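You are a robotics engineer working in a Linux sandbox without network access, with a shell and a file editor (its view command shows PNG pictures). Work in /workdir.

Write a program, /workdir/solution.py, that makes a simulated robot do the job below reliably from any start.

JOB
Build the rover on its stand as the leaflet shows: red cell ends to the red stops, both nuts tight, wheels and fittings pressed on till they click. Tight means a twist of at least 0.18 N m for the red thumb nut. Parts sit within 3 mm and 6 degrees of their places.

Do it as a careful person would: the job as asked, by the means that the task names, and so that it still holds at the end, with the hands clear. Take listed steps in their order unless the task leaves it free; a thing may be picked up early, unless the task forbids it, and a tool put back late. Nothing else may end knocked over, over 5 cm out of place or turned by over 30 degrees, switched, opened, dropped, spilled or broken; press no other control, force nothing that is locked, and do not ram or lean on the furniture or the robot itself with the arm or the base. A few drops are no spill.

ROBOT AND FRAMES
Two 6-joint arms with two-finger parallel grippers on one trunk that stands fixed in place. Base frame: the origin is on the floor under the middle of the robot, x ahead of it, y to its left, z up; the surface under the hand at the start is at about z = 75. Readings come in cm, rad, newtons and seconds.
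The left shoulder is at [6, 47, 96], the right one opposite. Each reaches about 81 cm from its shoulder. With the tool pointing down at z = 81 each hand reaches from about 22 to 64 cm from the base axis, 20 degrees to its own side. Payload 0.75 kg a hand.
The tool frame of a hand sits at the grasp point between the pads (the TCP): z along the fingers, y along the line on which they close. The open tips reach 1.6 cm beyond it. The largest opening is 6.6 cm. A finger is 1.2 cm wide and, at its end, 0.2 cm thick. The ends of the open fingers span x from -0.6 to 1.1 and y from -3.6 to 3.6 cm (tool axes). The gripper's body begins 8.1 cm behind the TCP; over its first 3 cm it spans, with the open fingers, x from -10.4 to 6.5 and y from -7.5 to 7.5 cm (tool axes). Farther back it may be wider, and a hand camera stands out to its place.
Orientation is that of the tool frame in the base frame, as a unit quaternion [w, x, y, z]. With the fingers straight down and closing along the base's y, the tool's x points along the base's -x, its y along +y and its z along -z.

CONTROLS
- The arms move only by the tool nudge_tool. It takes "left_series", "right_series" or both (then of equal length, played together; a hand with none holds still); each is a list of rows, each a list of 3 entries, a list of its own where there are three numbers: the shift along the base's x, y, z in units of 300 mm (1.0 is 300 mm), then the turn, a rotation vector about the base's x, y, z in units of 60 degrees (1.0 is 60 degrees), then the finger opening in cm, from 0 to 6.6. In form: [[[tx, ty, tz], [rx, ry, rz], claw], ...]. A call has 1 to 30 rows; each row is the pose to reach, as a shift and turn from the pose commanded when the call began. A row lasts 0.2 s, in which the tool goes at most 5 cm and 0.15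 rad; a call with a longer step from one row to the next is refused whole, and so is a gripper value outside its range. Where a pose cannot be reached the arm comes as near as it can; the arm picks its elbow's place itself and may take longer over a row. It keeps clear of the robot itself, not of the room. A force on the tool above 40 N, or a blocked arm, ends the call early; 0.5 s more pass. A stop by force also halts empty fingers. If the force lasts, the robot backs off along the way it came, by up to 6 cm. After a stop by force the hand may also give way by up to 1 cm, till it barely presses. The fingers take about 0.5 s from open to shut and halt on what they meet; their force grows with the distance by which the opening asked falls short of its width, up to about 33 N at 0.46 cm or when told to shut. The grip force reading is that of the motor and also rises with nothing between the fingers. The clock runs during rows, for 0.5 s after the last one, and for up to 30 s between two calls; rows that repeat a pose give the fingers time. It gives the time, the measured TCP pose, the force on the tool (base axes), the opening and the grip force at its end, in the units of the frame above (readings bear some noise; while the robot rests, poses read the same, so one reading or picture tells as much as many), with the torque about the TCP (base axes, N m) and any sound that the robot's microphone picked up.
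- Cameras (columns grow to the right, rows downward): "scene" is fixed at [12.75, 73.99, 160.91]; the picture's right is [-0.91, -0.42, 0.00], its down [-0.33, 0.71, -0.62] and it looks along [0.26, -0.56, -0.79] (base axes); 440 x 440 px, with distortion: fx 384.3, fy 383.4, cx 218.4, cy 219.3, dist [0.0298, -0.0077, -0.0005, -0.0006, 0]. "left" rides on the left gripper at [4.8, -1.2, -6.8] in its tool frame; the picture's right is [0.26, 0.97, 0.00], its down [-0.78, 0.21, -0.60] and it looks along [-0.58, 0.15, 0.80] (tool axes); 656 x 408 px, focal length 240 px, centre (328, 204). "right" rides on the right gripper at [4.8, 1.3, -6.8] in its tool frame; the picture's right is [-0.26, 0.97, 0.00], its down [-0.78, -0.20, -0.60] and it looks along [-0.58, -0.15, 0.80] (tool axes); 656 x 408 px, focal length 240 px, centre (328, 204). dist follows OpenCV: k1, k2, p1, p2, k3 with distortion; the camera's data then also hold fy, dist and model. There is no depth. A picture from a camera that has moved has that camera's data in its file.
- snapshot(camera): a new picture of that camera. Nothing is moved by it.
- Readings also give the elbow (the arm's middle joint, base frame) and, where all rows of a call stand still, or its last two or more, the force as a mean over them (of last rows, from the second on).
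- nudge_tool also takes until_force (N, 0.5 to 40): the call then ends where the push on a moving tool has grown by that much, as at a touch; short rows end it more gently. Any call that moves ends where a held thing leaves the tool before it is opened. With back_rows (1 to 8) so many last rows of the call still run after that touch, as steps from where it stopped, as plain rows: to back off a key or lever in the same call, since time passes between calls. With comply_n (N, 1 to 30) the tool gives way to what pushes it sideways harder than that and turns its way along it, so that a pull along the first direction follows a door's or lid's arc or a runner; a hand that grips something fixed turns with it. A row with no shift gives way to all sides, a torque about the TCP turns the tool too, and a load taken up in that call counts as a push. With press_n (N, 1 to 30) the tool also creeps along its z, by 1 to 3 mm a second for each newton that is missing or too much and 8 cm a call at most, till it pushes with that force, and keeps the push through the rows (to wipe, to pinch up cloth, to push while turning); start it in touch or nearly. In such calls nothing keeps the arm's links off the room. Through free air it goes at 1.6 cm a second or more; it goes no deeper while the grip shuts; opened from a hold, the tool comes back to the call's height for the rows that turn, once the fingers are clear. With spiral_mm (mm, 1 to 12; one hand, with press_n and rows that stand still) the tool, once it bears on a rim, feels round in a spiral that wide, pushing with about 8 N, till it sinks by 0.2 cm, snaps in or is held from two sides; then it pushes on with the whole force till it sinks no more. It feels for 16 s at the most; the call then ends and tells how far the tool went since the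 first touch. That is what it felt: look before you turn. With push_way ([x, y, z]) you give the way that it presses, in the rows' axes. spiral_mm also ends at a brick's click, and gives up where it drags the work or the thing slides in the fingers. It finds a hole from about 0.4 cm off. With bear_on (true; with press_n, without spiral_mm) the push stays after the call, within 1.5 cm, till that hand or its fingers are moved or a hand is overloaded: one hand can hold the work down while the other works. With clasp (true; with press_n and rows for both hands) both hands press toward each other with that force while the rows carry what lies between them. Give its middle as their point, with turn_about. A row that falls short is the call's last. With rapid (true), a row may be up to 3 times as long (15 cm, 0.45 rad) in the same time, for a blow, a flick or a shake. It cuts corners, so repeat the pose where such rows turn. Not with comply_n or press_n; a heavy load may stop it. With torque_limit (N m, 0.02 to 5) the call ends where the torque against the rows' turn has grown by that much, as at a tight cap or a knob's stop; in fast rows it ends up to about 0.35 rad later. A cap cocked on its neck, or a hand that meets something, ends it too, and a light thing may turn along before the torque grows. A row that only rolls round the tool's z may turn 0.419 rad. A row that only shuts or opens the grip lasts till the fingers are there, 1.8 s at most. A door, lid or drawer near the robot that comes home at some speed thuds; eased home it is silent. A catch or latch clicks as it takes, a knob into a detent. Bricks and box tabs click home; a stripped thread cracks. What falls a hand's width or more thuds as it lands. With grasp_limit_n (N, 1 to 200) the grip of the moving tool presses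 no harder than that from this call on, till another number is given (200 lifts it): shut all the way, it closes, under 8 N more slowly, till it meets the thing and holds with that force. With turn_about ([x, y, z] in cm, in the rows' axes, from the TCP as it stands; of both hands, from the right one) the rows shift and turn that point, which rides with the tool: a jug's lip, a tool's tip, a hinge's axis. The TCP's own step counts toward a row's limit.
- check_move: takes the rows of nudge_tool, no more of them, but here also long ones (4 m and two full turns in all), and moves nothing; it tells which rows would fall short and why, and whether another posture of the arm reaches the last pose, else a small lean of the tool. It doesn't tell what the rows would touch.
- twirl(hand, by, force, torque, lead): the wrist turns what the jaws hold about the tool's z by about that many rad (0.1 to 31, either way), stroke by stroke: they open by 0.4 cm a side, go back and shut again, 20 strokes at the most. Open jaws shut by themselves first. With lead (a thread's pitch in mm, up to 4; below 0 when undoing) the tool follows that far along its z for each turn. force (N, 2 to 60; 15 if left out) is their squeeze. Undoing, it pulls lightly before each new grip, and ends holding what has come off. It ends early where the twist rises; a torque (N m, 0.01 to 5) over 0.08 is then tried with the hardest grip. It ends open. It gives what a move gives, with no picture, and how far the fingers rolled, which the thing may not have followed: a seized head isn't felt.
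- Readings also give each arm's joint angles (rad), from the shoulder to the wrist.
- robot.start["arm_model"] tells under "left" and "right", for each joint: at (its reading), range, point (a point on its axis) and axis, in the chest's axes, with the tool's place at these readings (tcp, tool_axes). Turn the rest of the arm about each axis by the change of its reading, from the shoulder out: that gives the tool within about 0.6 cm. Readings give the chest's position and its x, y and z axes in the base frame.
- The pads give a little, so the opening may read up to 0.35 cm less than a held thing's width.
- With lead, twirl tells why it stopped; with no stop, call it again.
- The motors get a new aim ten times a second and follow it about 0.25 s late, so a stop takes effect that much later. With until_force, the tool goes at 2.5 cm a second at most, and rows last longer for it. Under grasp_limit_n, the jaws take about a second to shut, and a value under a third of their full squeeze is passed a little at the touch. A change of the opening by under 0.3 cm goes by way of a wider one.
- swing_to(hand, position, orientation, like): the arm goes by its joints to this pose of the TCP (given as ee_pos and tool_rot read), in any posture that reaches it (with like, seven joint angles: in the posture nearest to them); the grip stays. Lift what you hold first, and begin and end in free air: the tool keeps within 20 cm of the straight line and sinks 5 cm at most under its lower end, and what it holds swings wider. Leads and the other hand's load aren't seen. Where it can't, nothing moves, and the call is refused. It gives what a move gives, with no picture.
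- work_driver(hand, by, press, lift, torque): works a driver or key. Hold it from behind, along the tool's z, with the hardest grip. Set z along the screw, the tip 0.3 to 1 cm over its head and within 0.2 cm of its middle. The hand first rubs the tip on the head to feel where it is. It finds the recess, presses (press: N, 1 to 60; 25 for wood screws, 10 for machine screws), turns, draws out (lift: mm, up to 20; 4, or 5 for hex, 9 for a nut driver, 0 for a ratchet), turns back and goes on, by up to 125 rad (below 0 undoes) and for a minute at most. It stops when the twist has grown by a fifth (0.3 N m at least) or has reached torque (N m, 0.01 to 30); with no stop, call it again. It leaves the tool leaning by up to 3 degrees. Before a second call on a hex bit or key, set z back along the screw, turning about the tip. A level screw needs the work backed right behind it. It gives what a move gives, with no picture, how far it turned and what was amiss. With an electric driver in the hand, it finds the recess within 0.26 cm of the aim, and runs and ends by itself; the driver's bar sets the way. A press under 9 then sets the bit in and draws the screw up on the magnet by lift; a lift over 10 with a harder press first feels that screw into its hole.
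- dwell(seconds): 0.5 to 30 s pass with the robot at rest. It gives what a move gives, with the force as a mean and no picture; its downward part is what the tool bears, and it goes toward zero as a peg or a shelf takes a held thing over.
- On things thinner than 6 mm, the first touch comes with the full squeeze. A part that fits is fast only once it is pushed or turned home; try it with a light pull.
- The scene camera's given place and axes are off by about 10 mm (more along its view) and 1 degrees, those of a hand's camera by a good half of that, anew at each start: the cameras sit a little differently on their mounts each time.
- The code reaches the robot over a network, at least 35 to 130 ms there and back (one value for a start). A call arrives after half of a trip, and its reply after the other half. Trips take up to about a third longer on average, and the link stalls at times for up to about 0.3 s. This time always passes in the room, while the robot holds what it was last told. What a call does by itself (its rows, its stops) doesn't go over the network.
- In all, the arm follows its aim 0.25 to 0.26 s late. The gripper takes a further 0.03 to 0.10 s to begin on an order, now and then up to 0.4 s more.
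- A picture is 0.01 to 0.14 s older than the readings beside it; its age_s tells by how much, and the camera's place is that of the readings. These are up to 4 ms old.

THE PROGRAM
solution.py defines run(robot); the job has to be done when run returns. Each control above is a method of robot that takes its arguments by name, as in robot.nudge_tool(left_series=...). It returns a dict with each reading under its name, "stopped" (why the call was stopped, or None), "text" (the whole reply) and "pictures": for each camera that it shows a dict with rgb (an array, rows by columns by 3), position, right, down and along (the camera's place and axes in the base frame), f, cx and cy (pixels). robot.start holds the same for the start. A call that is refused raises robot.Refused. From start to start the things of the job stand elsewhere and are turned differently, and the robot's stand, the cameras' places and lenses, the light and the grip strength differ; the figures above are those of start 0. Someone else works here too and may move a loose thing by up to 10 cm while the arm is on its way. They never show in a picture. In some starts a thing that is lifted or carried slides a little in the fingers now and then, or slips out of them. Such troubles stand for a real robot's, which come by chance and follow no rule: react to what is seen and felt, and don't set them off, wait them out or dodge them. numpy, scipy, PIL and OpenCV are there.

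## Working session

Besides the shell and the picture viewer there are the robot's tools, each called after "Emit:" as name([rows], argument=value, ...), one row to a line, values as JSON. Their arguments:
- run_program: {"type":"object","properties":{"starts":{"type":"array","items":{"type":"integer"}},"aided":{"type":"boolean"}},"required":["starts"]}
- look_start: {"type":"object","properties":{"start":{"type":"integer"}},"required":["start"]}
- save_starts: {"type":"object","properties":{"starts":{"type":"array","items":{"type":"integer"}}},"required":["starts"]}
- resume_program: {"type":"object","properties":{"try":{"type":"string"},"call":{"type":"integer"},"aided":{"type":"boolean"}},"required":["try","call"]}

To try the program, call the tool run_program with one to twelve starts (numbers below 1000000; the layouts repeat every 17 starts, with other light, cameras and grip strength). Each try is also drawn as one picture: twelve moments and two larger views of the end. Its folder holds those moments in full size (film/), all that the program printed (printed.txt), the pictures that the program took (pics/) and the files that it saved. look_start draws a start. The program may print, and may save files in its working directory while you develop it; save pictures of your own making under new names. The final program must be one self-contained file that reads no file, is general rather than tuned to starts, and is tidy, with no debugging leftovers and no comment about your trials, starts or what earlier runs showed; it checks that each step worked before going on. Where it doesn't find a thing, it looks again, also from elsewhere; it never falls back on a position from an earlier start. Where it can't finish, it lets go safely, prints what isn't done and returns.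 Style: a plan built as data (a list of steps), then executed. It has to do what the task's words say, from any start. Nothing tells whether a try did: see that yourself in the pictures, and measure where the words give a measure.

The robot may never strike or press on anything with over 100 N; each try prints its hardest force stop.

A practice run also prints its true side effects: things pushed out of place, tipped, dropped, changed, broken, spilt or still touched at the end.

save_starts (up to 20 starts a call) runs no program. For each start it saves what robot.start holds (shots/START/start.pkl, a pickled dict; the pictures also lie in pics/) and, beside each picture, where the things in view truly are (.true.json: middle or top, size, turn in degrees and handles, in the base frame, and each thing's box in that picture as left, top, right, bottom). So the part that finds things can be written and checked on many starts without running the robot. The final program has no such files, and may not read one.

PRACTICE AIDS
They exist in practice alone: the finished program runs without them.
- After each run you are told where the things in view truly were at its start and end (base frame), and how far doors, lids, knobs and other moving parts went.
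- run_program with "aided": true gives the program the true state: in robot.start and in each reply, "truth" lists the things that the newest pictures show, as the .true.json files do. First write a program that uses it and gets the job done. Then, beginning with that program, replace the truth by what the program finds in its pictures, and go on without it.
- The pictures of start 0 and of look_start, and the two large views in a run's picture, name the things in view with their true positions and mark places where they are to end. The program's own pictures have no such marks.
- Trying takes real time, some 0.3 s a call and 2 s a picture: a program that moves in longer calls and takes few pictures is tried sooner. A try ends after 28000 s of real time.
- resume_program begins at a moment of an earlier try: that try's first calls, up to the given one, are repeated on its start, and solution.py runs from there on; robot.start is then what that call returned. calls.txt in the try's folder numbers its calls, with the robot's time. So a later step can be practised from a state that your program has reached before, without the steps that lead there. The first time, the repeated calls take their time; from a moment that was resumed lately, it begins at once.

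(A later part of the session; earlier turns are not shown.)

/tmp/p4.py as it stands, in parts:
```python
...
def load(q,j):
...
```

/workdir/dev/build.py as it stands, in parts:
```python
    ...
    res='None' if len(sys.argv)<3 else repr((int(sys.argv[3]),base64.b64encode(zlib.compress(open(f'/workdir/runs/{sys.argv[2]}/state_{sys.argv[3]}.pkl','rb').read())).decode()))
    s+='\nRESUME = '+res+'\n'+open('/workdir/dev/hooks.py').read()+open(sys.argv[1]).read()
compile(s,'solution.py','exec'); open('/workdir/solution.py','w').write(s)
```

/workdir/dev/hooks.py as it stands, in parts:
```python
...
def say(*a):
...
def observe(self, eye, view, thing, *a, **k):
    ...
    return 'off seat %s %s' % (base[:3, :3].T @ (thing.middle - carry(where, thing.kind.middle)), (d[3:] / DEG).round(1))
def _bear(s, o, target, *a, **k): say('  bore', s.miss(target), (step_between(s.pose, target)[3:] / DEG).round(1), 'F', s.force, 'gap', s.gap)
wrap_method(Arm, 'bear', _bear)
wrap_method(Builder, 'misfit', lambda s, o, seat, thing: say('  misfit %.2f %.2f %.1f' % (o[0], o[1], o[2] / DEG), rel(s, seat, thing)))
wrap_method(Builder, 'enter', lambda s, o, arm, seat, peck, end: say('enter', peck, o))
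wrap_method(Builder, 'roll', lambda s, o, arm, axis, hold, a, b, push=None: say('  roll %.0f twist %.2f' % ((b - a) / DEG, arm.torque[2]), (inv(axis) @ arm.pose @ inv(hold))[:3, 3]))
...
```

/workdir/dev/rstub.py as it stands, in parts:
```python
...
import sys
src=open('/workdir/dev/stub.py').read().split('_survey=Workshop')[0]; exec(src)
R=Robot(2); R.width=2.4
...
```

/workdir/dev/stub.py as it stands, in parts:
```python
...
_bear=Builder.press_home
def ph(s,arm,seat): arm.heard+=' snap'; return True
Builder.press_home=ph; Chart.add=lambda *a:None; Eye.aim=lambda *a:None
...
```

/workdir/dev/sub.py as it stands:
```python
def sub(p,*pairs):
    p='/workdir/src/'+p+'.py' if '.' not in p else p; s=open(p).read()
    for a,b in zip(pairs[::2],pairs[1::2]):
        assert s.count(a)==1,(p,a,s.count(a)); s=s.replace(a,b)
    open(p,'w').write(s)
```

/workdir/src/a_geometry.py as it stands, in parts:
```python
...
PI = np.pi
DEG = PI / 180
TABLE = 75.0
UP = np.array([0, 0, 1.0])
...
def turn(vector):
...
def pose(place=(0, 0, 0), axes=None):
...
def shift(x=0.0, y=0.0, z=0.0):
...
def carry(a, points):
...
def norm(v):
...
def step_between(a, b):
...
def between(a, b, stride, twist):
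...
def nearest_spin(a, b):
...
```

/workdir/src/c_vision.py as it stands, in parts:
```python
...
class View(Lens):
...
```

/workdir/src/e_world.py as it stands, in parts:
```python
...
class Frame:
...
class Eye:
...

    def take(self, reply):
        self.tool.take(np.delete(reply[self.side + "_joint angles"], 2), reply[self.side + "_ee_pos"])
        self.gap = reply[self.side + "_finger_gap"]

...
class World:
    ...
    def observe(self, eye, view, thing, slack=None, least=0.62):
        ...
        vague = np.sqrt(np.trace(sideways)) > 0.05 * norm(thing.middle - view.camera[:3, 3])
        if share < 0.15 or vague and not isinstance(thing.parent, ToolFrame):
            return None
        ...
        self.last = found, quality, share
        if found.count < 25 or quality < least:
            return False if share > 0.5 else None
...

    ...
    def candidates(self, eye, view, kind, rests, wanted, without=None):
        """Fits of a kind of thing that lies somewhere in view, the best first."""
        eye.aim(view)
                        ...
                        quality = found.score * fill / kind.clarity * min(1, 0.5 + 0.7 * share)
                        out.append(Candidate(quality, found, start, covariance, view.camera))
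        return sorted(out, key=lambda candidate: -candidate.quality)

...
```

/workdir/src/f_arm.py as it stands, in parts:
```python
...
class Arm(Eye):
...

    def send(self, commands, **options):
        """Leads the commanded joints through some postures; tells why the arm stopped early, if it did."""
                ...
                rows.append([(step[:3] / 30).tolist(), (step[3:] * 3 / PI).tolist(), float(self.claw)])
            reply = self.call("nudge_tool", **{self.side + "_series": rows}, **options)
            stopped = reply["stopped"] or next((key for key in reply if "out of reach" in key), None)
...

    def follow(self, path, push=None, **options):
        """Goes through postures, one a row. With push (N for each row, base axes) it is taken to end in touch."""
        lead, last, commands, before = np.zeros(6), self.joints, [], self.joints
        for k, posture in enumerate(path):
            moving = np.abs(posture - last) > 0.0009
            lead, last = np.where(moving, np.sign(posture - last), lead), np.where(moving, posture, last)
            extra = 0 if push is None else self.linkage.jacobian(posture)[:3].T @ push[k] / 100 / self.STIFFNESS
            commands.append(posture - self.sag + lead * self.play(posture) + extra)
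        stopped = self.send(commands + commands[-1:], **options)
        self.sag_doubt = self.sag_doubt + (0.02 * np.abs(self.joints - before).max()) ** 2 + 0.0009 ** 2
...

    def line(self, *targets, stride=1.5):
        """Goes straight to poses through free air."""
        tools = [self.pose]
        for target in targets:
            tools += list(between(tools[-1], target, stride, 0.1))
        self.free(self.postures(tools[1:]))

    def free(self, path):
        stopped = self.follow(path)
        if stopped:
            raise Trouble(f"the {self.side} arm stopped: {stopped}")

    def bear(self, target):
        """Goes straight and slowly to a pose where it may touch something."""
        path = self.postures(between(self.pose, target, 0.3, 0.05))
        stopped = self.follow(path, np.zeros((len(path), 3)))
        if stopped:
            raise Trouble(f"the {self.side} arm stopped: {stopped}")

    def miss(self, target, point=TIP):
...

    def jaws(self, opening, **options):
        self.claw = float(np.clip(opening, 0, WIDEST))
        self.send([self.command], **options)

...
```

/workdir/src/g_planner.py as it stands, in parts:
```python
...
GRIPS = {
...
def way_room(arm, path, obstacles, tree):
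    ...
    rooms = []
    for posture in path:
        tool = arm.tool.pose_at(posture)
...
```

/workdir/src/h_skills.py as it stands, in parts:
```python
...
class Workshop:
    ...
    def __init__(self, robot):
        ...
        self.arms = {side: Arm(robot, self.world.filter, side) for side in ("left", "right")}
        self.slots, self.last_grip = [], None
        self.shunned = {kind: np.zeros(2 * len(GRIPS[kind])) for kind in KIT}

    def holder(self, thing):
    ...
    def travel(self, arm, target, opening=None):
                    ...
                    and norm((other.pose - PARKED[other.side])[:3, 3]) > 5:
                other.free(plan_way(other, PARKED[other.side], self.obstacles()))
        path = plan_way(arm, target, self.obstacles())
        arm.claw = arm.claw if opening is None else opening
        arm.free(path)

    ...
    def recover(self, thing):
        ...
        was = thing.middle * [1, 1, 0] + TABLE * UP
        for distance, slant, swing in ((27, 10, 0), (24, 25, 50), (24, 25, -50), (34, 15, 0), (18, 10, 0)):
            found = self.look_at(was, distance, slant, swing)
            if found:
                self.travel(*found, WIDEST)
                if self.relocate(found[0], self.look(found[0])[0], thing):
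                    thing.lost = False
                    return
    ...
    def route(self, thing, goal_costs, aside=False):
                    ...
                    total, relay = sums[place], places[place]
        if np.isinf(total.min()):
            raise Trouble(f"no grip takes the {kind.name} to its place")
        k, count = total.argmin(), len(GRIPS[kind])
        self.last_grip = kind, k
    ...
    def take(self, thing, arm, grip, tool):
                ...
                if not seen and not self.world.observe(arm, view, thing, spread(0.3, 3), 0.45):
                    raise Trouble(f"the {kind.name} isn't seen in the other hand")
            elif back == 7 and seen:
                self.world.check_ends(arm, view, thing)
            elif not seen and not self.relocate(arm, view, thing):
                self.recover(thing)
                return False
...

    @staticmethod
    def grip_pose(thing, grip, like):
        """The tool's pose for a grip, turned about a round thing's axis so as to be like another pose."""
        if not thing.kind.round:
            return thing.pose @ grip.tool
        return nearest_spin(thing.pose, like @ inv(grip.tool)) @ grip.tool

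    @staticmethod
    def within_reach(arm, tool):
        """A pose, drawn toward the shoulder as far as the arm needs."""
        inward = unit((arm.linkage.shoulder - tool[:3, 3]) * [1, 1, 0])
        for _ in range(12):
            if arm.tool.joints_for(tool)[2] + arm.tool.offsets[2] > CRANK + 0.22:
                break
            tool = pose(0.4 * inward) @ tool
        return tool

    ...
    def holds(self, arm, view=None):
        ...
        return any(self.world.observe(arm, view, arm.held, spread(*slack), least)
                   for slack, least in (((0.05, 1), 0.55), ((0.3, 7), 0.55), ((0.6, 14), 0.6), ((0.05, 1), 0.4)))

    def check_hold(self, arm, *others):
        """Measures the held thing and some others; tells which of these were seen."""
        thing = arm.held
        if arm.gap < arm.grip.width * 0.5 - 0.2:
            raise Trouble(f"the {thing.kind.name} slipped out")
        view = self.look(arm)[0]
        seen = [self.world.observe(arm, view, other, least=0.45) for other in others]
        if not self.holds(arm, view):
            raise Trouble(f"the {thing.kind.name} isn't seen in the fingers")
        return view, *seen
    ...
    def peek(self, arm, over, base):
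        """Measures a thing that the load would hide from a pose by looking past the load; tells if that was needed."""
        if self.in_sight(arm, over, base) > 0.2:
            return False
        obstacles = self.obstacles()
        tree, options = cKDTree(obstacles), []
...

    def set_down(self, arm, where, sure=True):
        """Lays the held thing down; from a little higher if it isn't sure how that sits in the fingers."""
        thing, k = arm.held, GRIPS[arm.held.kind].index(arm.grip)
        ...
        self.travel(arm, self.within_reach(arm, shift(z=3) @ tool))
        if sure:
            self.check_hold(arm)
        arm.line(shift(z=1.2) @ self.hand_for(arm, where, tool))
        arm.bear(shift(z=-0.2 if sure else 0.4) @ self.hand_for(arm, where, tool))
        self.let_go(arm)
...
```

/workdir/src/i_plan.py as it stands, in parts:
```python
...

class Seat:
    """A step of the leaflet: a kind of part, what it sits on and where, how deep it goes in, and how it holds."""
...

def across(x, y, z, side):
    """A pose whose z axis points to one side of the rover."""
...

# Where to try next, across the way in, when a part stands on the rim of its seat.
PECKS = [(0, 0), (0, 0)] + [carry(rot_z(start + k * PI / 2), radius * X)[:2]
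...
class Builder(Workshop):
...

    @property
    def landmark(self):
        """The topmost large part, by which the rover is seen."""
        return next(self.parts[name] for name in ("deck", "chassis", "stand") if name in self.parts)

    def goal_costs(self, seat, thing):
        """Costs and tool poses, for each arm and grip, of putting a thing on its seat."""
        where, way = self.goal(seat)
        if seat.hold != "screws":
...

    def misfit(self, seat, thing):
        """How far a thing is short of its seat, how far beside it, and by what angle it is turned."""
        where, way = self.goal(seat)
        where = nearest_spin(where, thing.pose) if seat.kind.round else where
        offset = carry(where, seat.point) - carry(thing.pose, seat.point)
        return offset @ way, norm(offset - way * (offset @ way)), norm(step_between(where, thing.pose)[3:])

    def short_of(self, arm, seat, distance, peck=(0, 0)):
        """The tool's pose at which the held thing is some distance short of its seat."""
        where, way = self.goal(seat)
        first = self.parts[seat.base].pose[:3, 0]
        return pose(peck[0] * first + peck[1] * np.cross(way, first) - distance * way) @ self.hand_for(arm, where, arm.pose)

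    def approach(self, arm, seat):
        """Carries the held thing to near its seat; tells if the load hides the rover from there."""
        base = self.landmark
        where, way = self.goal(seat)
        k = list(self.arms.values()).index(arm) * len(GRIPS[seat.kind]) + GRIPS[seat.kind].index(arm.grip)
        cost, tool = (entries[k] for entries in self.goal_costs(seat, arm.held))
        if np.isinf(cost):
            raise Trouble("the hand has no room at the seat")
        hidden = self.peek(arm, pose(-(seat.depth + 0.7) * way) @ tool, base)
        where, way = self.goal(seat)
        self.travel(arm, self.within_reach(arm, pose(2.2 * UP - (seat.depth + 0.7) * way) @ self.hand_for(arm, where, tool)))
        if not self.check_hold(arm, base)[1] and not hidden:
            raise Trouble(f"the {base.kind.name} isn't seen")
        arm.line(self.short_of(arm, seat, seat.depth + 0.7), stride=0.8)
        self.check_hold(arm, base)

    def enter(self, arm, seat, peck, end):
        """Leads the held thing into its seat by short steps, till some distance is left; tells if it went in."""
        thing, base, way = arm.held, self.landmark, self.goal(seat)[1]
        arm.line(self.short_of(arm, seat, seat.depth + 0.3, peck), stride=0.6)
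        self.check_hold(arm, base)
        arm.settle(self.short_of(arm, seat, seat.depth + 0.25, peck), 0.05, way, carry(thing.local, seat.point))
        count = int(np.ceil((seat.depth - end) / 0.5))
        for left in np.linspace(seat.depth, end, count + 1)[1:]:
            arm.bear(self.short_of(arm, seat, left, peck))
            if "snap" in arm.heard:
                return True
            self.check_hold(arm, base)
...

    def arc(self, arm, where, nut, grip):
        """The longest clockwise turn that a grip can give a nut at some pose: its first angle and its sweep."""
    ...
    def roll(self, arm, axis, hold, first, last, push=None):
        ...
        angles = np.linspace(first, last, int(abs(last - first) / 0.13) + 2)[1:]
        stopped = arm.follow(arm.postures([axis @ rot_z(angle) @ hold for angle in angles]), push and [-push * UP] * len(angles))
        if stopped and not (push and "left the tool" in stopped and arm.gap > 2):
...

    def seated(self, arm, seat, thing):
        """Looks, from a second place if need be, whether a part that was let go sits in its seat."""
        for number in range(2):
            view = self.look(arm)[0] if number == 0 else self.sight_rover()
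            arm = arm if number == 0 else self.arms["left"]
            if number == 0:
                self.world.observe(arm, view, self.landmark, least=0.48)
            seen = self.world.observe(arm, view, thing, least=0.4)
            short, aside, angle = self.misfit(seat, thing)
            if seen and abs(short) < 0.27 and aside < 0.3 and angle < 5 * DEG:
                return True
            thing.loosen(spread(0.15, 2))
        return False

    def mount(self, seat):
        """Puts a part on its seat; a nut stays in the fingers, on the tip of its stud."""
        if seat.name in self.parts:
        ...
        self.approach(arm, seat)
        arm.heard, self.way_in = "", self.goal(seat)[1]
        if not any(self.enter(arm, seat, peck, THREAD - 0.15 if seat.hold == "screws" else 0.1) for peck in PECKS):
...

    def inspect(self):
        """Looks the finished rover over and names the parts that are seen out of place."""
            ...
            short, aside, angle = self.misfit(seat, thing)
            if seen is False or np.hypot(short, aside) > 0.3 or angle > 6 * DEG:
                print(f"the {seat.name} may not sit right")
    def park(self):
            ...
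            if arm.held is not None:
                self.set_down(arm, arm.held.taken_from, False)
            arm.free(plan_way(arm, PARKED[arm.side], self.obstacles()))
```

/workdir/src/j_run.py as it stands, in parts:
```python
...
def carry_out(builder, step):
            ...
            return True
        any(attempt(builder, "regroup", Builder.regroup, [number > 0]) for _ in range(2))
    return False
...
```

```bash
cd /workdir; cp -r src /tmp/src_031; cat > /tmp/p.py <<'EOF'
exec(open('dev/sub.py').read())
sub('f_arm', '''    def take(self, reply):
        super().take(reply)
        self.force''', '''    @property
    def clicked(self):
        """Whether a part was heard to snap in, and not to pop out since."""
        return self.heard.rfind("snap") > self.heard.rfind("pop")

    def take(self, reply):
        super().take(reply)
        self.force''',
'''    def send(self, commands, **options):''', '''    def send(self, commands):''',
'''**{self.side + "_series": rows}, **options)''', '''**{self.side + "_series": rows})''',
'''    def follow(self, path, push=None, **options):
        """Goes through postures, one a row. With push (N for each row, base axes) it is taken to end in touch."""''',
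'''    def follow(self, path, push=None):
        """Goes through postures, one a row. With push (N, base axes) it is taken to end in touch."""''',
'''        for k, posture in enumerate(path):''', '''        for posture in path:''',
'''.T @ push[k] / 100''', '''.T @ push / 100''',
'''self.send(commands + commands[-1:], **options)''', '''self.send(commands + commands[-1:])''',
'''    def line(self, *targets, stride=1.5):
        """Goes straight to poses through free air."""
        tools = [self.pose]
        for target in targets:
            tools += list(between(tools[-1], target, stride, 0.1))
        self.free(self.postures(tools[1:]))

    def free(self, path):
        stopped = self.follow(path)
        if stopped:
            raise Trouble(f"the {self.side} arm stopped: {stopped}")

    def bear(self, target):
        """Goes straight and slowly to a pose where it may touch something."""
        path = self.postures(between(self.pose, target, 0.3, 0.05))
        stopped = self.follow(path, np.zeros((len(path), 3)))
        if stopped:
            raise Trouble(f"the {self.side} arm stopped: {stopped}")
''', '''    def go(self, path, push=None):
        stopped = self.follow(path, push)
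        if stopped:
            raise Trouble(f"the {self.side} arm stopped: {stopped}")

    def line(self, target, stride=1.5):
        """Goes straight to a pose through free air."""
        self.go(self.postures(between(self.pose, target, stride, 0.1)))

    def bear(self, *targets, push=(0, 0, 0)):
        """Goes slowly through poses where it may touch something."""
        legs = [between(start, end, 0.3, 0.05) for start, end in zip((self.pose, *targets), targets)]
        self.go(self.postures(np.concatenate(legs)), push)
''',
'''    def jaws(self, opening, **options):
        self.claw = float(np.clip(opening, 0, WIDEST))
        self.send([self.command], **options)''', '''    def jaws(self, opening):
        self.claw = float(np.clip(opening, 0, WIDEST))
        self.send([self.command])''')
sub('e_world', '''        if share < 0.15 or vague''', '''        if share < min(0.15, 1 / kind.size) or vague''',
'''        if found.count < 25 or quality < least:''', '''        if found.count < 16 or quality < least:''',
'''out.append(Candidate(quality, found, start, covariance, view.camera))
        return sorted(out, key=lambda candidate: -candidate.quality)''',
'''out.append((quality + 0.08 * (rest == 0), Candidate(quality, found, start, covariance, view.camera)))
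        return [candidate for _, candidate in sorted(out, key=lambda entry: -entry[0])]''',
'''"""Fits of a kind of thing that lies somewhere in view, the best first."""''', '''"""Fits of a kind of thing that lies somewhere in view, the likeliest first."""''')
sub('h_skills', '''other.free(plan_way''', '''other.go(plan_way''', '''        arm.free(path)''', '''        arm.go(path)''',
'''        self.slots, self.last_grip = [], None
''', '''        self.slots, self.last_grip = [], None
        self.outlooks = collections.deque([(27, 10, 0), (24, 25, 50), (24, 25, -50), (34, 15, 0), (18, 10, 0)])
''',
'''        for distance, slant, swing in ((27, 10, 0), (24, 25, 50), (24, 25, -50), (34, 15, 0), (18, 10, 0)):
            found = self.look_at(was, distance, slant, swing)
            if found:
                self.travel(*found, WIDEST)
                if self.relocate(found[0], self.look(found[0])[0], thing):
''', '''        for _ in range(len(self.outlooks)):
            found = self.look_at(was, *self.outlooks[0])
            self.outlooks.rotate(-1)
            if found:
                self.travel(*found, WIDEST)
                arm, view = found[0], self.look(found[0])[0]
                if not thing.lost and self.world.observe(arm, view, thing, least=0.7) or self.relocate(arm, view, thing):
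''',
'''        if np.isinf(total.min()):
            raise Trouble(f"no grip''', '''        if np.isinf(total.min()):
            thing.lost = thing.parent is None and not thing.fitted
            raise Trouble(f"no grip''',
'''raise Trouble(f"the {kind.name} isn't seen in the other hand")''', '''raise Trouble(f"the {kind.name} isn't seen")''',
'''            elif not seen and not self.relocate(arm, view, thing):
''', '''            elif not (seen or self.relocate(arm, view, thing) or self.world.observe(arm, view, thing, least=0.45)):
''',
'''((0.6, 14), 0.6), ((0.05, 1), 0.4)))''', '''((0.6, 14), 0.6), ((0.05, 1), 0.3)))''',
'''        """Measures a thing that the load would hide from a pose by looking past the load; tells if that was needed."""
        if self.in_sight(arm, over, base) > 0.2:
            return False
        obstacles''', '''        """Measures a thing that the load would hide from a pose by looking past the load."""
        obstacles''',
'''            raise Trouble(f"the {base.kind.name} isn't seen")
        return True
''', '''            raise Trouble(f"the {base.kind.name} isn't seen")
''',
'''    def set_down(self, arm, where, sure=True):
        """Lays the held thing down; from a little higher if it isn't sure how that sits in the fingers."""''',
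'''    def set_down(self, arm, where):
        """Lays the held thing down; from a little higher if it can't be seen how that sits in the fingers."""''',
'''        if sure:
            self.check_hold(arm)
        arm.line(shift(z=1.2) @ self.hand_for(arm, where, tool))
''', '''        self.check_grip(arm)
        sure = self.holds(arm)
        arm.line(shift(z=1.2) @ self.hand_for(arm, where, tool))
        arm.settle(shift(z=1.2) @ self.hand_for(arm, where, tool), 0.1 if thing.kind is ANTENNA else 0.25, UP)
''',
'''    def check_hold(self, arm, *others):
        """Measures the held thing and some others; tells which of these were seen."""
        thing = arm.held
        if arm.gap < arm.grip.width * 0.5 - 0.2:
            raise Trouble(f"the {thing.kind.name} slipped out")
        view = self.look(arm)[0]''', '''    @staticmethod
    def check_grip(arm):
        """Notes a thing that has slipped out as lost, somewhere under the hand."""
        thing = arm.held
        if thing is not None and arm.gap < 0.5 * arm.grip.width - 0.1:
            thing.attach(None, spread(0.1, 2))
            arm.held = None
            if not thing.fitted:
                thing.local[2, 3] -= thing.middle[2] - TABLE - 1
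                thing.lost = True
            raise Trouble(f"the {thing.kind.name} slipped out")

    def check_hold(self, arm, *others):
        """Measures the held thing and some others; tells which of these were seen."""
        self.check_grip(arm)
        view = self.look(arm)[0]''',
'''raise Trouble(f"the {thing.kind.name} isn't seen in the fingers")''', '''raise Trouble(f"the {arm.held.kind.name} isn't seen in the fingers")''')
s=open('src/i_plan.py').read()
def cut(a,b,new):
    global s
    i=s.index(a); j=s.index(b,i); s=s[:i]+new+s[j:]
cut('class Seat:','def across','''# For each kind: how deep its seat is, how near home counts as in, how widely the seat may be felt for, and with what push.
FITS = {CHASSIS: (0.9, 0.45, 0.68, 2.5), MOTOR: (1.7, 0.35, 0.57, 3.5), CELL: (1.5, 0.35, 0.57, 3.5), BUMPER: (1.1, 0.4, 0.46, 2.5),
        DECK: (1.0, 0.35, 0.57, 3.0), NUT: (0.75, 0.8, 0.35, 2.5), SENSOR: (0.7, 0.4, 0.46, 2.5), BOARD: (0.6, 0.38, 0.35, 3.0),
        ANTENNA: (0.85, 0.4, 0.57, 2.5), LIDAR: (0.75, 0.4, 0.57, 3.5), WHEEL: (1.25, 0.4, 0.68, 4.5)}


class Seat:
    """A step of the leaflet: a kind of part, what it sits on and where, and how it holds."""

    def __init__(self, name, kind, base, where, hold):
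        self.name, self.kind, self.base, self.where, self.hold = name, kind, base, where, hold
        self.depth, self.near, self.reach, self.push = FITS[kind]
        self.point = kind.pivot if kind in (MOTOR, CELL) else np.zeros(3)


''')
import re
s=re.sub(r', [01]\.\d+, "(lies|snaps|screws)"\)', r', "\1")', s)
cut('# Where to try next','SMALL =','')
cut('    def misfit(','    def arc(','''    def misfit(self, seat, thing):
        """How far a thing is short of its seat, its offset across the way in, and by what angle it is turned."""
        where, way = self.goal(seat)
        where = nearest_spin(where, thing.pose) if seat.kind.round else where
        offset = carry(thing.pose, seat.point) - carry(where, seat.point)
        return -offset @ way, offset - way * (offset @ way), norm(step_between(where, thing.pose)[3:])

    def short_of(self, arm, seat, distance, aside=0):
        """The tool's pose at which the held thing is some distance short of its seat."""
        where, way = self.goal(seat)
        return pose(aside - distance * way) @ self.hand_for(arm, where, arm.pose)

    def approach(self, arm, seat):
        """Carries the held thing to near its seat, after a look past it if it hides the rover from there."""
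        base = self.landmark
        k = list(self.arms.values()).index(arm) * len(GRIPS[seat.kind]) + GRIPS[seat.kind].index(arm.grip)
        cost, tool = (entries[k] for entries in self.goal_costs(seat, arm.held))
        if np.isinf(cost):
            raise Trouble("the hand has no room at the seat")
        before = pose(-(seat.depth + 0.7) * self.goal(seat)[1])
        for hidden in (self.in_sight(arm, before @ tool, base) < 0.2, True):
            if hidden:
                self.peek(arm, before @ tool, base)
            self.travel(arm, self.within_reach(arm, shift(z=2.2) @ before @ self.hand_for(arm, self.goal(seat)[0], tool)))
            if self.check_hold(arm, base)[1] or hidden:
                break
        arm.line(self.short_of(arm, seat, seat.depth + 0.7), stride=0.8)
        self.check_hold(arm, base)

    def enter(self, arm, seat):
        """Leads the held thing into its seat by short steps, rubbing it round where it sticks; tells if it went in."""
        thing, base, way = arm.held, self.landmark, self.goal(seat)[1]
        arm.line(self.short_of(arm, seat, seat.depth + 0.3), stride=0.6)
        self.check_hold(arm, base)
        arm.settle(self.short_of(arm, seat, seat.depth + 0.25), 0.07, way, carry(thing.local, seat.point))
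        short, aside, radius = self.misfit(seat, thing)[0], 0, 0
        while radius < seat.reach:
            if radius:
                self.rub(arm, seat, self.short_of(arm, seat, short, aside), radius)
            else:
                arm.bear(self.short_of(arm, seat, max(short - 0.5, -0.15), aside))
            if arm.clicked:
                return True
            self.check_hold(arm, base)
            was, (short, offset, angle) = short, self.misfit(seat, thing)
            stuck, inside = was - short < 0.13, short < seat.depth - 0.2
            if angle > 5 * DEG or inside and norm(offset) > seat.reach:
                return False
            aside = offset if radius and inside and not stuck else aside
            if seat.hold == "snaps" and short < seat.near:
                return self.press_home(arm, seat, aside)
            if short < (seat.near if stuck and radius else 0.15):
                return True
            radius = radius + 0.11 if stuck else 0
        return False

    def rub(self, arm, seat, middle, radius):
        """Slides the held thing once round a circle, under a light push."""
        way, first = self.goal(seat)[1], self.parts[seat.base].pose[:3, 0]
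        circle = [pose(turn(angle * way) @ first * radius) @ middle for angle in np.linspace(0, 2 * PI, 13)]
        arm.bear(*circle, push=seat.push * (1 + 1.3 * radius) * way)

    def press_home(self, arm, seat, aside):
        """Presses harder by small steps till the part clicks."""
        home, way = self.short_of(arm, seat, 0, aside), self.goal(seat)[1]
        for beyond in np.arange(0.1, 1.6, 0.12):
            if arm.clicked or arm.miss(home) @ way < -0.4:
                break
            arm.bear(pose(beyond * way) @ home)
        return arm.clicked

    def insert(self, arm, seat):
        """Brings the held thing home; it is drawn out and tried anew if it doesn't go in or is heard to pop out."""
        thing, self.way_in = arm.held, self.goal(seat)[1]
        for _ in range(4):
            arm.heard = ""
            if self.enter(arm, seat):
                if seat.hold == "snaps":
                    arm.jaws(arm.grip.opening)
                if seat.hold != "snaps" or arm.clicked:
                    self.way_in = -UP
                    return
                arm.relax()
                arm.jaws(0)
            arm.line(pose((self.misfit(seat, thing)[0] - seat.depth - 0.6) * self.way_in) @ arm.pose, stride=0.5)
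            self.check_hold(arm, self.landmark)
        raise Trouble(f"the {seat.name} doesn't go in")

''')
cut('    def seated(','    def mount(','''    def seated(self, arm, seat, thing):
        """Looks, from a second place if need be, whether a part that was let go sits in its seat."""
        leeway = 0.45 if seat.kind is CHASSIS else 0.28
        for number in range(2):
            view = self.look(arm)[0] if number == 0 else self.sight_rover()
            arm = arm if number == 0 else self.arms["left"]
            if number == 0:
                self.world.observe(arm, view, self.landmark, least=0.48)
            seen = self.world.observe(arm, view, thing, least=0.4)
            short, aside, angle = self.misfit(seat, thing)
            if seen and max(abs(short), norm(aside)) < leeway and angle < 5 * DEG:
                return True
            thing.loosen(spread(0.15, 2))
        return False

''')
cut('''        arm.heard, self.way_in = "", self''','    def inspect(','''        self.insert(arm, seat)
        if seat.hold == "lies":
            arm.relax()
        else:
            thing.fitted, self.parts[seat.name] = True, thing
        if seat.hold != "screws":
            self.let_go(arm, base)
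            seated = self.seated(arm, seat, thing)
            thing.fitted, self.parts[seat.name] = seated if seat.hold == "lies" else arm.clicked, thing
            if not thing.fitted:
                del self.parts[seat.name]
                raise Trouble(f"the {seat.name} doesn't sit right")
            where = self.goal(seat)[0]
            thing.confine(nearest_spin(where, thing.pose) if seat.kind.round else where, spread((0.06, 0.06, 0.03), 0.5))

    def regroup(self, put_back):
        """Brings both hands into free air after some trouble; what one holds is kept or put back."""
        if self.last_grip is not None:
            self.shunned[self.last_grip[0]][self.last_grip[1]] += 1
        way, self.way_in, self.last_grip = self.way_in, -UP, None
        for arm in self.arms.values():
            thing = arm.held
            arm.relax()
            self.check_grip(arm)
            if thing is not None and thing.fitted:
                self.let_go(arm, None if thing.kind is STAND else self.landmark)
            elif thing is not None:
                if arm.pose[2, 3] < TABLE + 14:
                    arm.line(self.within_reach(arm, pose(-2 * way) @ arm.pose))
                if put_back and thing.kind is not ANTENNA:
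                    self.set_down(arm, thing.taken_from)
            elif arm.pose[2, 3] < TABLE + 14:
                arm.jaws(max(arm.gap, arm.grip.opening if arm.grip else 0))
                arm.line(self.within_reach(arm, arm.pose @ shift(z=-4)))
        if "stand" in self.parts and all(arm.held is None for arm in self.arms.values()):
            self.sight_rover()

''')
s=s.replace('np.hypot(short, aside) > 0.3','np.hypot(short, norm(aside)) > 0.3').replace('arm.held.taken_from, False)','arm.held.taken_from)').replace('arm.free(plan','arm.go(plan')
s=s.replace('''push and [-push * UP] * len(angles))''','''push and -push * UP)''')
open('src/i_plan.py','w').write(s)
sub('j_run','Builder.regroup, [number > 0]) for _ in range(2))','Builder.regroup, [number > 0]) for _ in range(3))')
sub('/workdir/dev/hooks.py', '''def _bear(s, o, target, *a, **k): say('  bore', s.miss(target),''','''def _bear(s, o, target, *a, **k): say('  bore' if not a else '  rubbed %.2f' % (norm((target - a[5])[:3, 3]) / 2), s.miss(target),''',
"(o[0], o[1], o[2] / DEG)","(o[0], norm(o[1]), o[2] / DEG)",
"lambda s, o, arm, seat, peck, end: say('enter', peck, o)","lambda s, o, arm, seat: say('enter', o)")
sub('/workdir/dev/stub.py','def ph(s,arm,seat):','def ph(s,arm,seat,aside):')
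EOF
python /tmp/p.py; head -22 src/a_geometry.py; grep -n "\.free(\|def between" -A3 src/*.py | head -20; grep -n "SEATS = " -A16 src/i_plan.py; cat dev/sim.py
```

```text
"""Builds the toy rover on its stand with two arms and their hand cameras.

Lengths are in cm and angles in rad; poses are 4 x 4 matrices.
"""
import functools
import itertools

import cv2
import numpy as np
from scipy.spatial import ConvexHull, cKDTree
from scipy.spatial.transform import Rotation

cv2.setNumThreads(1)
PI = np.pi
DEG = PI / 180
TABLE = 75.0
UP = np.array([0, 0, 1.0])
AREA = (20, 80), (-50, 92)


# ---------------------------------------------------------------- poses

src/a_geometry.py:92:def between(a, b, stride, twist):
src/a_geometry.py-93-    """Poses on the straight way from a to b, with b but without a."""
src/a_geometry.py-94-    step = step_between(a, b)
src/a_geometry.py-95-    count = int(max(norm(step[:3]) / stride, norm(step[3:]) / twist)) + 1
26:SEATS = [
27-    Seat("chassis", CHASSIS, "stand", np.eye(4), "lies"),
28-    *[Seat(f"{name} motor", MOTOR, "chassis", across(6.2 * a, 0.36 * b, 1.64, b), "lies") for name, (a, b) in CORNERS.items()],
29-    Seat("front cell", CELL, "chassis", across(2, -3.25, 1.31, 1), "lies"),
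30-    Seat("rear cell", CELL, "chassis", across(-2, 3.25, 1.31, -1), "lies"),
31-    Seat("bumper", BUMPER, "chassis", shift(10.5, 0, 0.4), "snaps"),
32-    Seat("deck", DECK, "chassis", shift(z=3.0), "lies"),
33-    Seat("left nut", NUT, "deck", shift(0, 4.7, 0.3), "screws"),
34-    Seat("right nut", NUT, "deck", shift(0, -4.7, 0.3), "screws"),
35-    Seat("sensor", SENSOR, "deck", shift(8.22, 0, 0.5), "snaps"),
36-    Seat("board", BOARD, "deck", shift(-5.41, 0, 0.56), "snaps"),
37-    Seat("antenna", ANTENNA, "deck", shift(-8.21, 4.5, 0.66), "snaps"),
38-    Seat("scanner", LIDAR, "deck", shift(2.4, 0, 2.08), "snaps"),
39-    *[Seat(f"{name} wheel", WHEEL, f"{name} motor", shift(z=5.49), "snaps") for name in CORNERS],
40-]
41-
42-SMALL = NUT, SENSOR, BOARD, BUMPER, LIDAR
# stand-in with drawn pictures and simple holding; usage: sim.py start [event=call ...]
import sys,os,pickle,numpy as np,time
N=int(sys.argv[1]); os.makedirs(f'/tmp/sim{N}',exist_ok=True); os.chdir(f'/tmp/sim{N}')
G={'__name__':'sol'}; exec(compile(open('/workdir/solution.py').read(),'solution.py','exec'),G); globals().update({k:v for k,v in G.items() if k[:2]!='__'})
COL=dict(orange=(205,90,35),red=(200,35,30),blue=(35,95,190),teal=(25,125,112),green=(25,105,50),yellow=(205,160,30),wood=(190,140,80),black=(15,15,17),slate=(50,50,58),white=(215,212,200),metal=(190,190,195),steel=(100,105,115),faint=(120,115,90),open=(0,0,0),paper=(215,205,185))
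class Robot:
    class Refused(Exception): pass
    def __init__(s,n):
        s.start=pickle.load(open(f'/workdir/shots/{n}/start.pkl','rb')); s.r={k:v for k,v in s.start.items()}; s.r['text']=''; s.r['stopped']=None; s.pics=0; s.n=0
        s.T={k:Linkage(k).tool(np.delete(s.r[k+'_joint angles'],2)) for k in ('left','right')}; s.rng=np.random.default_rng(n)
        s.off={k:s.rng.normal(size=6)*1.3*DEG for k in s.T}; s.held={k:None for k in s.T}; s.mount={}; s.nom={}
        for k in s.T:
            p=s.start['pictures'][k]; s.nom[k]=inv(s.T[k])@camera_of(p); s.mount[k]=moved(inv(s.T[k])@pose(p['position'],Rotation.from_matrix(np.array([p['right'],p['down'],p['along']]).T).as_matrix()),s.rng.normal(size=6)*[.2,.2,.3,.005,.005,.005])
        kinds={k.name:k for k in G.values() if isinstance(k,Kind)}; s.things=[]
        for k in kinds.values():
            for name,where,credit in sorted([t for t in pickle.load(open(f'/workdir/dev/sv/sv{n}.pkl','rb'))[0] if t[0]==k.name],key=lambda t:-t[2])[:k.count]: s.things.append([k,s.lay(k,where)])
        s.events={int(a.split('=')[1]):a.split('=')[0] for a in sys.argv[2:]}; s.due=None
    def lay(s,k,where,floor=None):
        rest=max(k.rests,key=lambda r:r[2,:3]@where[2,:3]); m=carry(where,k.middle)
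        out=pose(m,turn_onto(where[:3,:3]@rest[2,:3],UP)@where[:3,:3]); out[2,3]=TABLE+(k.raised if floor is None else floor)+carry(rest,k.middle)[2]
        return out@pose(-k.middle)
    def true(s,side): L=Linkage(side); return L.tool(L.joints(s.T[side])+s.off[side])
    def nudge_tool(s,**kw):
        s.n+=1; s.r['stopped']=None; s.due=s.events.get(s.n,s.due)
        for side in s.T:
            rows=kw.get(side+'_series')
            if not rows: continue
            assert len(rows)<=30; last=s.T[side]
            for p,w,c in rows:
                T=moved(s.T[side],np.r_[np.array(p)*30,np.array(w)*PI/3]); d=step_between(last,T); assert norm(d[:3])<=5 and (norm(d[3:])<=.15 or norm(d[:3])<1e-6 and norm(d[3:])<.419),d; last=T
            q=Linkage(side).joints(T)
            if norm(Linkage(side).tool(q)[:3,3]-T[:3,3])>.05: print('  out of reach',s.n)
            far=norm((T-s.T[side])[:3,3])>8
            s.T[side]=T; s.r[side+'_joint angles']=list(np.insert(q,2,0)); s.r[side+'_ee_pos']=list(T[:3,3]); tool=s.true(side); h=s.held[side]
            if h: h[0][1]=tool@h[1]
            if h and s.due=='drop' and far:
                k=h[0][0]; h[0][1]=s.lay(k,pose((36,30+s.rng.uniform(-3,3),75))@rot_z(s.rng.uniform(0,6))@k.rests[s.rng.integers(len(k.rests))],0); s.held[side]=h=None; s.due=None; s.r['stopped']='the thing left the fingers'; print('  dropped',k.name)
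            if h and s.due=='slide' and far: h[1]=pose(TIP)@rot_y(.15)@shift(z=.2)@pose(-TIP)@h[1]; h[0][1]=tool@h[1]; s.due=None; print('  slid',h[0][0].name)
            if not h and s.due=='move' and far:
                t=min(s.things,key=lambda t:norm(carry(t[1],t[0].middle)-T[:3,3])); t[1]=s.lay(t[0],pose((36,28,0))@rot_z(1)@pose(-t[1][:3,3]*[1,1,0])@t[1]); s.due=None; print('  moved',t[0].name)
            if h and c>h[2]+.1: s.held[side]=h=None
            if not h and c<s.r[side+'_finger_gap']-.1:
                for t in s.things:
                    P=carry(inv(tool)@t[1],t[0].points); P=P[(np.abs(P[:,0]-.28)<.6)&(P[:,2]<1.6)&(P[:,2]>.3)&(np.abs(P[:,1])<s.r[side+'_finger_gap']/2+.05)]
                    if len(P)>1 and np.ptp(P[:,1])>c and (not h or len(P)>h[3]): h=[t,inv(tool)@t[1],np.ptp(P[:,1]),len(P)]
                s.held[side]=h
            s.r[side+'_finger_gap']=h[2]-.05 if h else c
            s.r['time_s']+=len(rows)*.2+.6
        return dict(s.r)
    def snapshot(s,camera):
        s.pics+=1; tool=s.true(camera); L=Lens(tool@s.mount[camera],240.2,(328,204),(408,656)); eye=L.camera[:3,3]; gap=s.r[camera+'_finger_gap']
        rays=L.rays(np.stack(np.meshgrid(np.arange(656),np.arange(408)),-1)); depth=np.full((408,656),1e9); im=np.zeros((408,656,3),np.float32)+(135,138,128)
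        for so in [x for k,w in s.things for x in placed(k.solids,w)]+placed(fingers(gap)+knuckles(gap),tool):
            z=(so.corners-eye)@L.camera[:3,2]
            if z.max()<.5: continue
            px=L.project(so.corners); lo=np.clip(px.min(0),0,(656,408)).astype(int); hi=np.clip(px.max(0)+2,0,(656,408)).astype(int); sl=np.s_[lo[1]:hi[1],lo[0]:hi[0]]
            if (hi<=lo).any(): continue
            d,i,nrm=cast([so],eye,rays[sl].reshape(-1,3)); d=d.reshape(depth[sl].shape); m=d<depth[sl]; depth[sl][m]=d[m]
            im[sl][m]=np.outer(.72+.28*nrm[m.ravel()]@unit([-.4,.5,1]),COL[so.material])
        im=cv2.GaussianBlur(im,(0,0),.8)+s.rng.normal(size=im.shape)*1.5
        C=s.T[camera]@s.nom[camera]; return dict(text='taken',stopped=None,pictures={camera:dict(rgb=im.clip(0,255).astype(np.uint8),f=240.2,cx=328,cy=204,position=C[:3,3],right=C[:3,0],down=C[:3,1],along=C[:3,2])})
    def __getattr__(s,k): return lambda **kw: dict(s.r)
Arm.PLAY=Arm.PLAY_PER_CM=np.zeros(6); Arm.SAG=np.zeros(6); Arm.STIFFNESS=np.ones(6)*1e9
R=Robot(N); t=time.time(); G['run'](R); print(N,'sim %.0fs pics %d cpu %.0fs'%(R.r['time_s'],R.pics,time.time()-t))
```

```bash
cd /workdir && wc -l src/*.py && head -30 src/a_geometry.py && cat dev/build.py && cat dev/t1.py
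```

```text
   255 src/a_geometry.py
   145 src/b_parts.py
   323 src/c_vision.py
    83 src/d_robot.py
   390 src/e_world.py
    45 src/e_zchart.py
   138 src/f_arm.py
   150 src/g_planner.py
   413 src/h_skills.py
   426 src/i_plan.py
    49 src/j_run.py
  2417 total
"""Builds the toy rover on its stand with two arms and their hand cameras.

Lengths are in cm and angles in rad; poses are 4 x 4 matrices.
"""
import functools
import itertools

import cv2
import numpy as np
from scipy.spatial import ConvexHull, cKDTree
from scipy.spatial.transform import Rotation

cv2.setNumThreads(1)
PI = np.pi
DEG = PI / 180
TABLE = 75.0
UP = np.array([0, 0, 1.0])
AREA = (20, 80), (-50, 92)


# ---------------------------------------------------------------- poses

def turn(vector):
    return cv2.Rodrigues(np.array(vector, float))[0]


def turn_vector(matrix):
    return Rotation.from_matrix(matrix).as_rotvec()


# usage: build.py [tail.py [run_folder call]]
import sys,glob,base64,zlib
s=''.join(open(f).read() for f in sorted(glob.glob('/workdir/src/*.py')))
if len(sys.argv)>1:
    res='None' if len(sys.argv)<3 else repr((int(sys.argv[3]),base64.b64encode(zlib.compress(open(f'/workdir/runs/{sys.argv[2]}/state_{sys.argv[3]}.pkl','rb').read())).decode()))
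    s+='\nRESUME = '+res+'\n'+open('/workdir/dev/hooks.py').read()+open(sys.argv[1]).read()
compile(s,'solution.py','exec'); open('/workdir/solution.py','w').write(s)
def attempt(builder, name, action, arguments):
    try:
        action(builder, *arguments); return True
    except (Trouble, builder.robot.Refused) as trouble:
        say('TROUBLE', name, trouble, ' < '.join(f.name for f in traceback.extract_tb(trouble.__traceback__)[:0:-1] if f.name != 'new')); print('[%d] %s: %s' % (DEV['calls'], name, str(trouble)[:70]))
        DEV['troubles'] = DEV.get('troubles', 0) + 1
        if DEV['troubles'] > 14: raise RuntimeError('too many troubles')
        return False
def run(robot):
    b = begin(robot)
    try:
        for b.step in range(getattr(b, 'step', 0), len(PLAN)):
            step = PLAN[b.step]; save_state(b, step[0]); DEV['quiet'] = b.step == 0
            if not carry_out(b, step): print('FAILED', step[0]); break
            if b.step == 0: things(b)
        else: print('BUILT')
        carry_out(b, ("park", Builder.park, []))
    except Exception:
        say(traceback.format_exc()[-1500:]); print('CRASH', traceback.format_exc()[-200:])
    finish()
```

```bash
cd /workdir && cat src/f_arm.py
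```

```text
# ---------------------------------------------------------------- moving an arm

class Trouble(Exception):
    """Something didn't go as planned; the step may be tried anew."""


class Arm(Eye):
    """Moves by joint readings. Friction leaves each joint behind its command, so the rows lead by that much."""

    PLAY = np.array([4.6, 3.0, 6.8, 2.0, 2.2, 4.5]) / 1000
    PLAY_PER_CM = np.array([0, 0.17, 0, 0, 0, 0]) / 1000
    SAG = np.array([0, 19.0, 8.4, 0.5, 2.0, -1.3]) / 1000
    SCATTER = np.array([2.0, 2.0, 3.0, 2.5, 3.0, 3.0]) / 1000
    STIFFNESS = np.array([170, 190, 175, 50, 50, 15.0])

    def __init__(self, robot, estimator, side):
        self.robot = robot
        super().__init__(estimator, side, robot.start)
        self.claw, self.held, self.grip, self.heard = WIDEST, None, None, ""
        self.sag = self.SAG.copy()
        self.lose_command()

    @property
    def joints(self):
        return self.tool.joints

    @property
    def pose(self):
        return self.tool.pose

    @property
    def clicked(self):
        """Whether a part was heard to snap in, and not to pop out since."""
        return self.heard.rfind("snap") > self.heard.rfind("pop")

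    def take(self, reply):
        super().take(reply)
        self.force, self.torque = (np.array(reply[self.side + name]) for name in ("_contact_force", "_torque"))

    def lose_command(self):
        """Guesses the commanded joints after a call that left them unknown."""
        self.command, self.sag_doubt = self.joints - self.sag, np.full(6, 0.012 ** 2)

    def call(self, control, **arguments):
        reply = getattr(self.robot, control)(**arguments)
        self.take(reply)
        self.heard += " " + str(reply.get("heard") or "")
        return reply

    def send(self, commands):
        """Leads the commanded joints through some postures; tells why the arm stopped early, if it did."""
        tools = [self.linkage.tool(self.command)]
        for command in commands:
            tools += list(between(tools[-1], self.linkage.tool(command), 4.9, 0.147))
        while len(tools) > 1:
            rows = []
            for tool in tools[1:31]:
                step = step_between(tools[0], tool)
                if norm(step[3:]) > 2.8:
                    break
                rows.append([(step[:3] / 30).tolist(), (step[3:] * 3 / PI).tolist(), float(self.claw)])
            reply = self.call("nudge_tool", **{self.side + "_series": rows})
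            stopped = reply["stopped"] or next((key for key in reply if "out of reach" in key), None)
            if stopped:
                self.lose_command()
                return stopped
            tools = tools[len(rows):]
        self.command = commands[-1]
        return None

    def play(self, posture):
        tool = self.linkage.tool(posture)
        return self.PLAY + self.PLAY_PER_CM * norm((tool[:3, 3] - 12 * tool[:3, 2] - self.linkage.shoulder)[:2])

    def follow(self, path, push=None):
        """Goes through postures, one a row. With push (N, base axes) it is taken to end in touch."""
        lead, last, commands, before = np.zeros(6), self.joints, [], self.joints
        for posture in path:
            moving = np.abs(posture - last) > 0.0009
            lead, last = np.where(moving, np.sign(posture - last), lead), np.where(moving, posture, last)
            extra = 0 if push is None else self.linkage.jacobian(posture)[:3].T @ push / 100 / self.STIFFNESS
            commands.append(posture - self.sag + lead * self.play(posture) + extra)
        stopped = self.send(commands + commands[-1:])
        self.sag_doubt = self.sag_doubt + (0.02 * np.abs(self.joints - before).max()) ** 2 + 0.0009 ** 2
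        if not stopped and push is None:
            off = self.joints - path[-1]
            off += (lead == 0) * np.sign(off) * self.play(path[-1])
            gain = ((lead != 0) | (np.abs(self.joints - before) > 0.004)) / (1 + self.SCATTER ** 2 / self.sag_doubt)
            self.sag = np.clip(self.sag + gain * off, self.SAG - 0.05, self.SAG + 0.05)
            self.sag_doubt = (1 - gain) * self.sag_doubt
        return stopped

    def postures(self, tools):
        path = self.tool.joints_for(tools)
        if (path < LOWEST).any() or (path > HIGHEST).any() or (path[:, 2] + self.tool.offsets[2] < CRANK + 0.05).any() \
                or np.abs(np.diff(np.r_[[self.joints], path], axis=0)).max() > 1:
            raise Trouble("a pose is out of reach")
        return path

    def go(self, path, push=None):
        stopped = self.follow(path, push)
        if stopped:
            raise Trouble(f"the {self.side} arm stopped: {stopped}")

    def line(self, target, stride=1.5):
        """Goes straight to a pose through free air."""
        self.go(self.postures(between(self.pose, target, stride, 0.1)))

    def bear(self, *targets, push=(0, 0, 0)):
        """Goes slowly through poses where it may touch something."""
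        legs = [between(start, end, 0.3, 0.05) for start, end in zip((self.pose, *targets), targets)]
        self.go(self.postures(np.concatenate(legs)), push)

    def miss(self, target, point=TIP):
        return carry(target, point) - carry(self.pose, point)

    def settle(self, target, tolerance, along=None, point=TIP):
        """Corrects the pose till a point of the hand is near its aim; along one direction it may be farther off."""
        for attempt in range(12):
            miss = self.miss(target, point)
            if along is not None:
                miss -= 0.7 * along * (miss @ along)
            if norm(miss) < tolerance * (1 + attempt / 12) and norm(step_between(self.pose, target)[3:]) < 0.7 * DEG:
                return
            self.line(target)

    def jaws(self, opening):
        self.claw = float(np.clip(opening, 0, WIDEST))
        self.send([self.command])

    def relax(self):
        """Takes the command back to where the arm is, so that it no longer pushes."""
        self.send([self.joints - self.sag])

    def snapshot(self):
        return self.view(self.robot.snapshot(camera=self.side)["pictures"][self.side])
```

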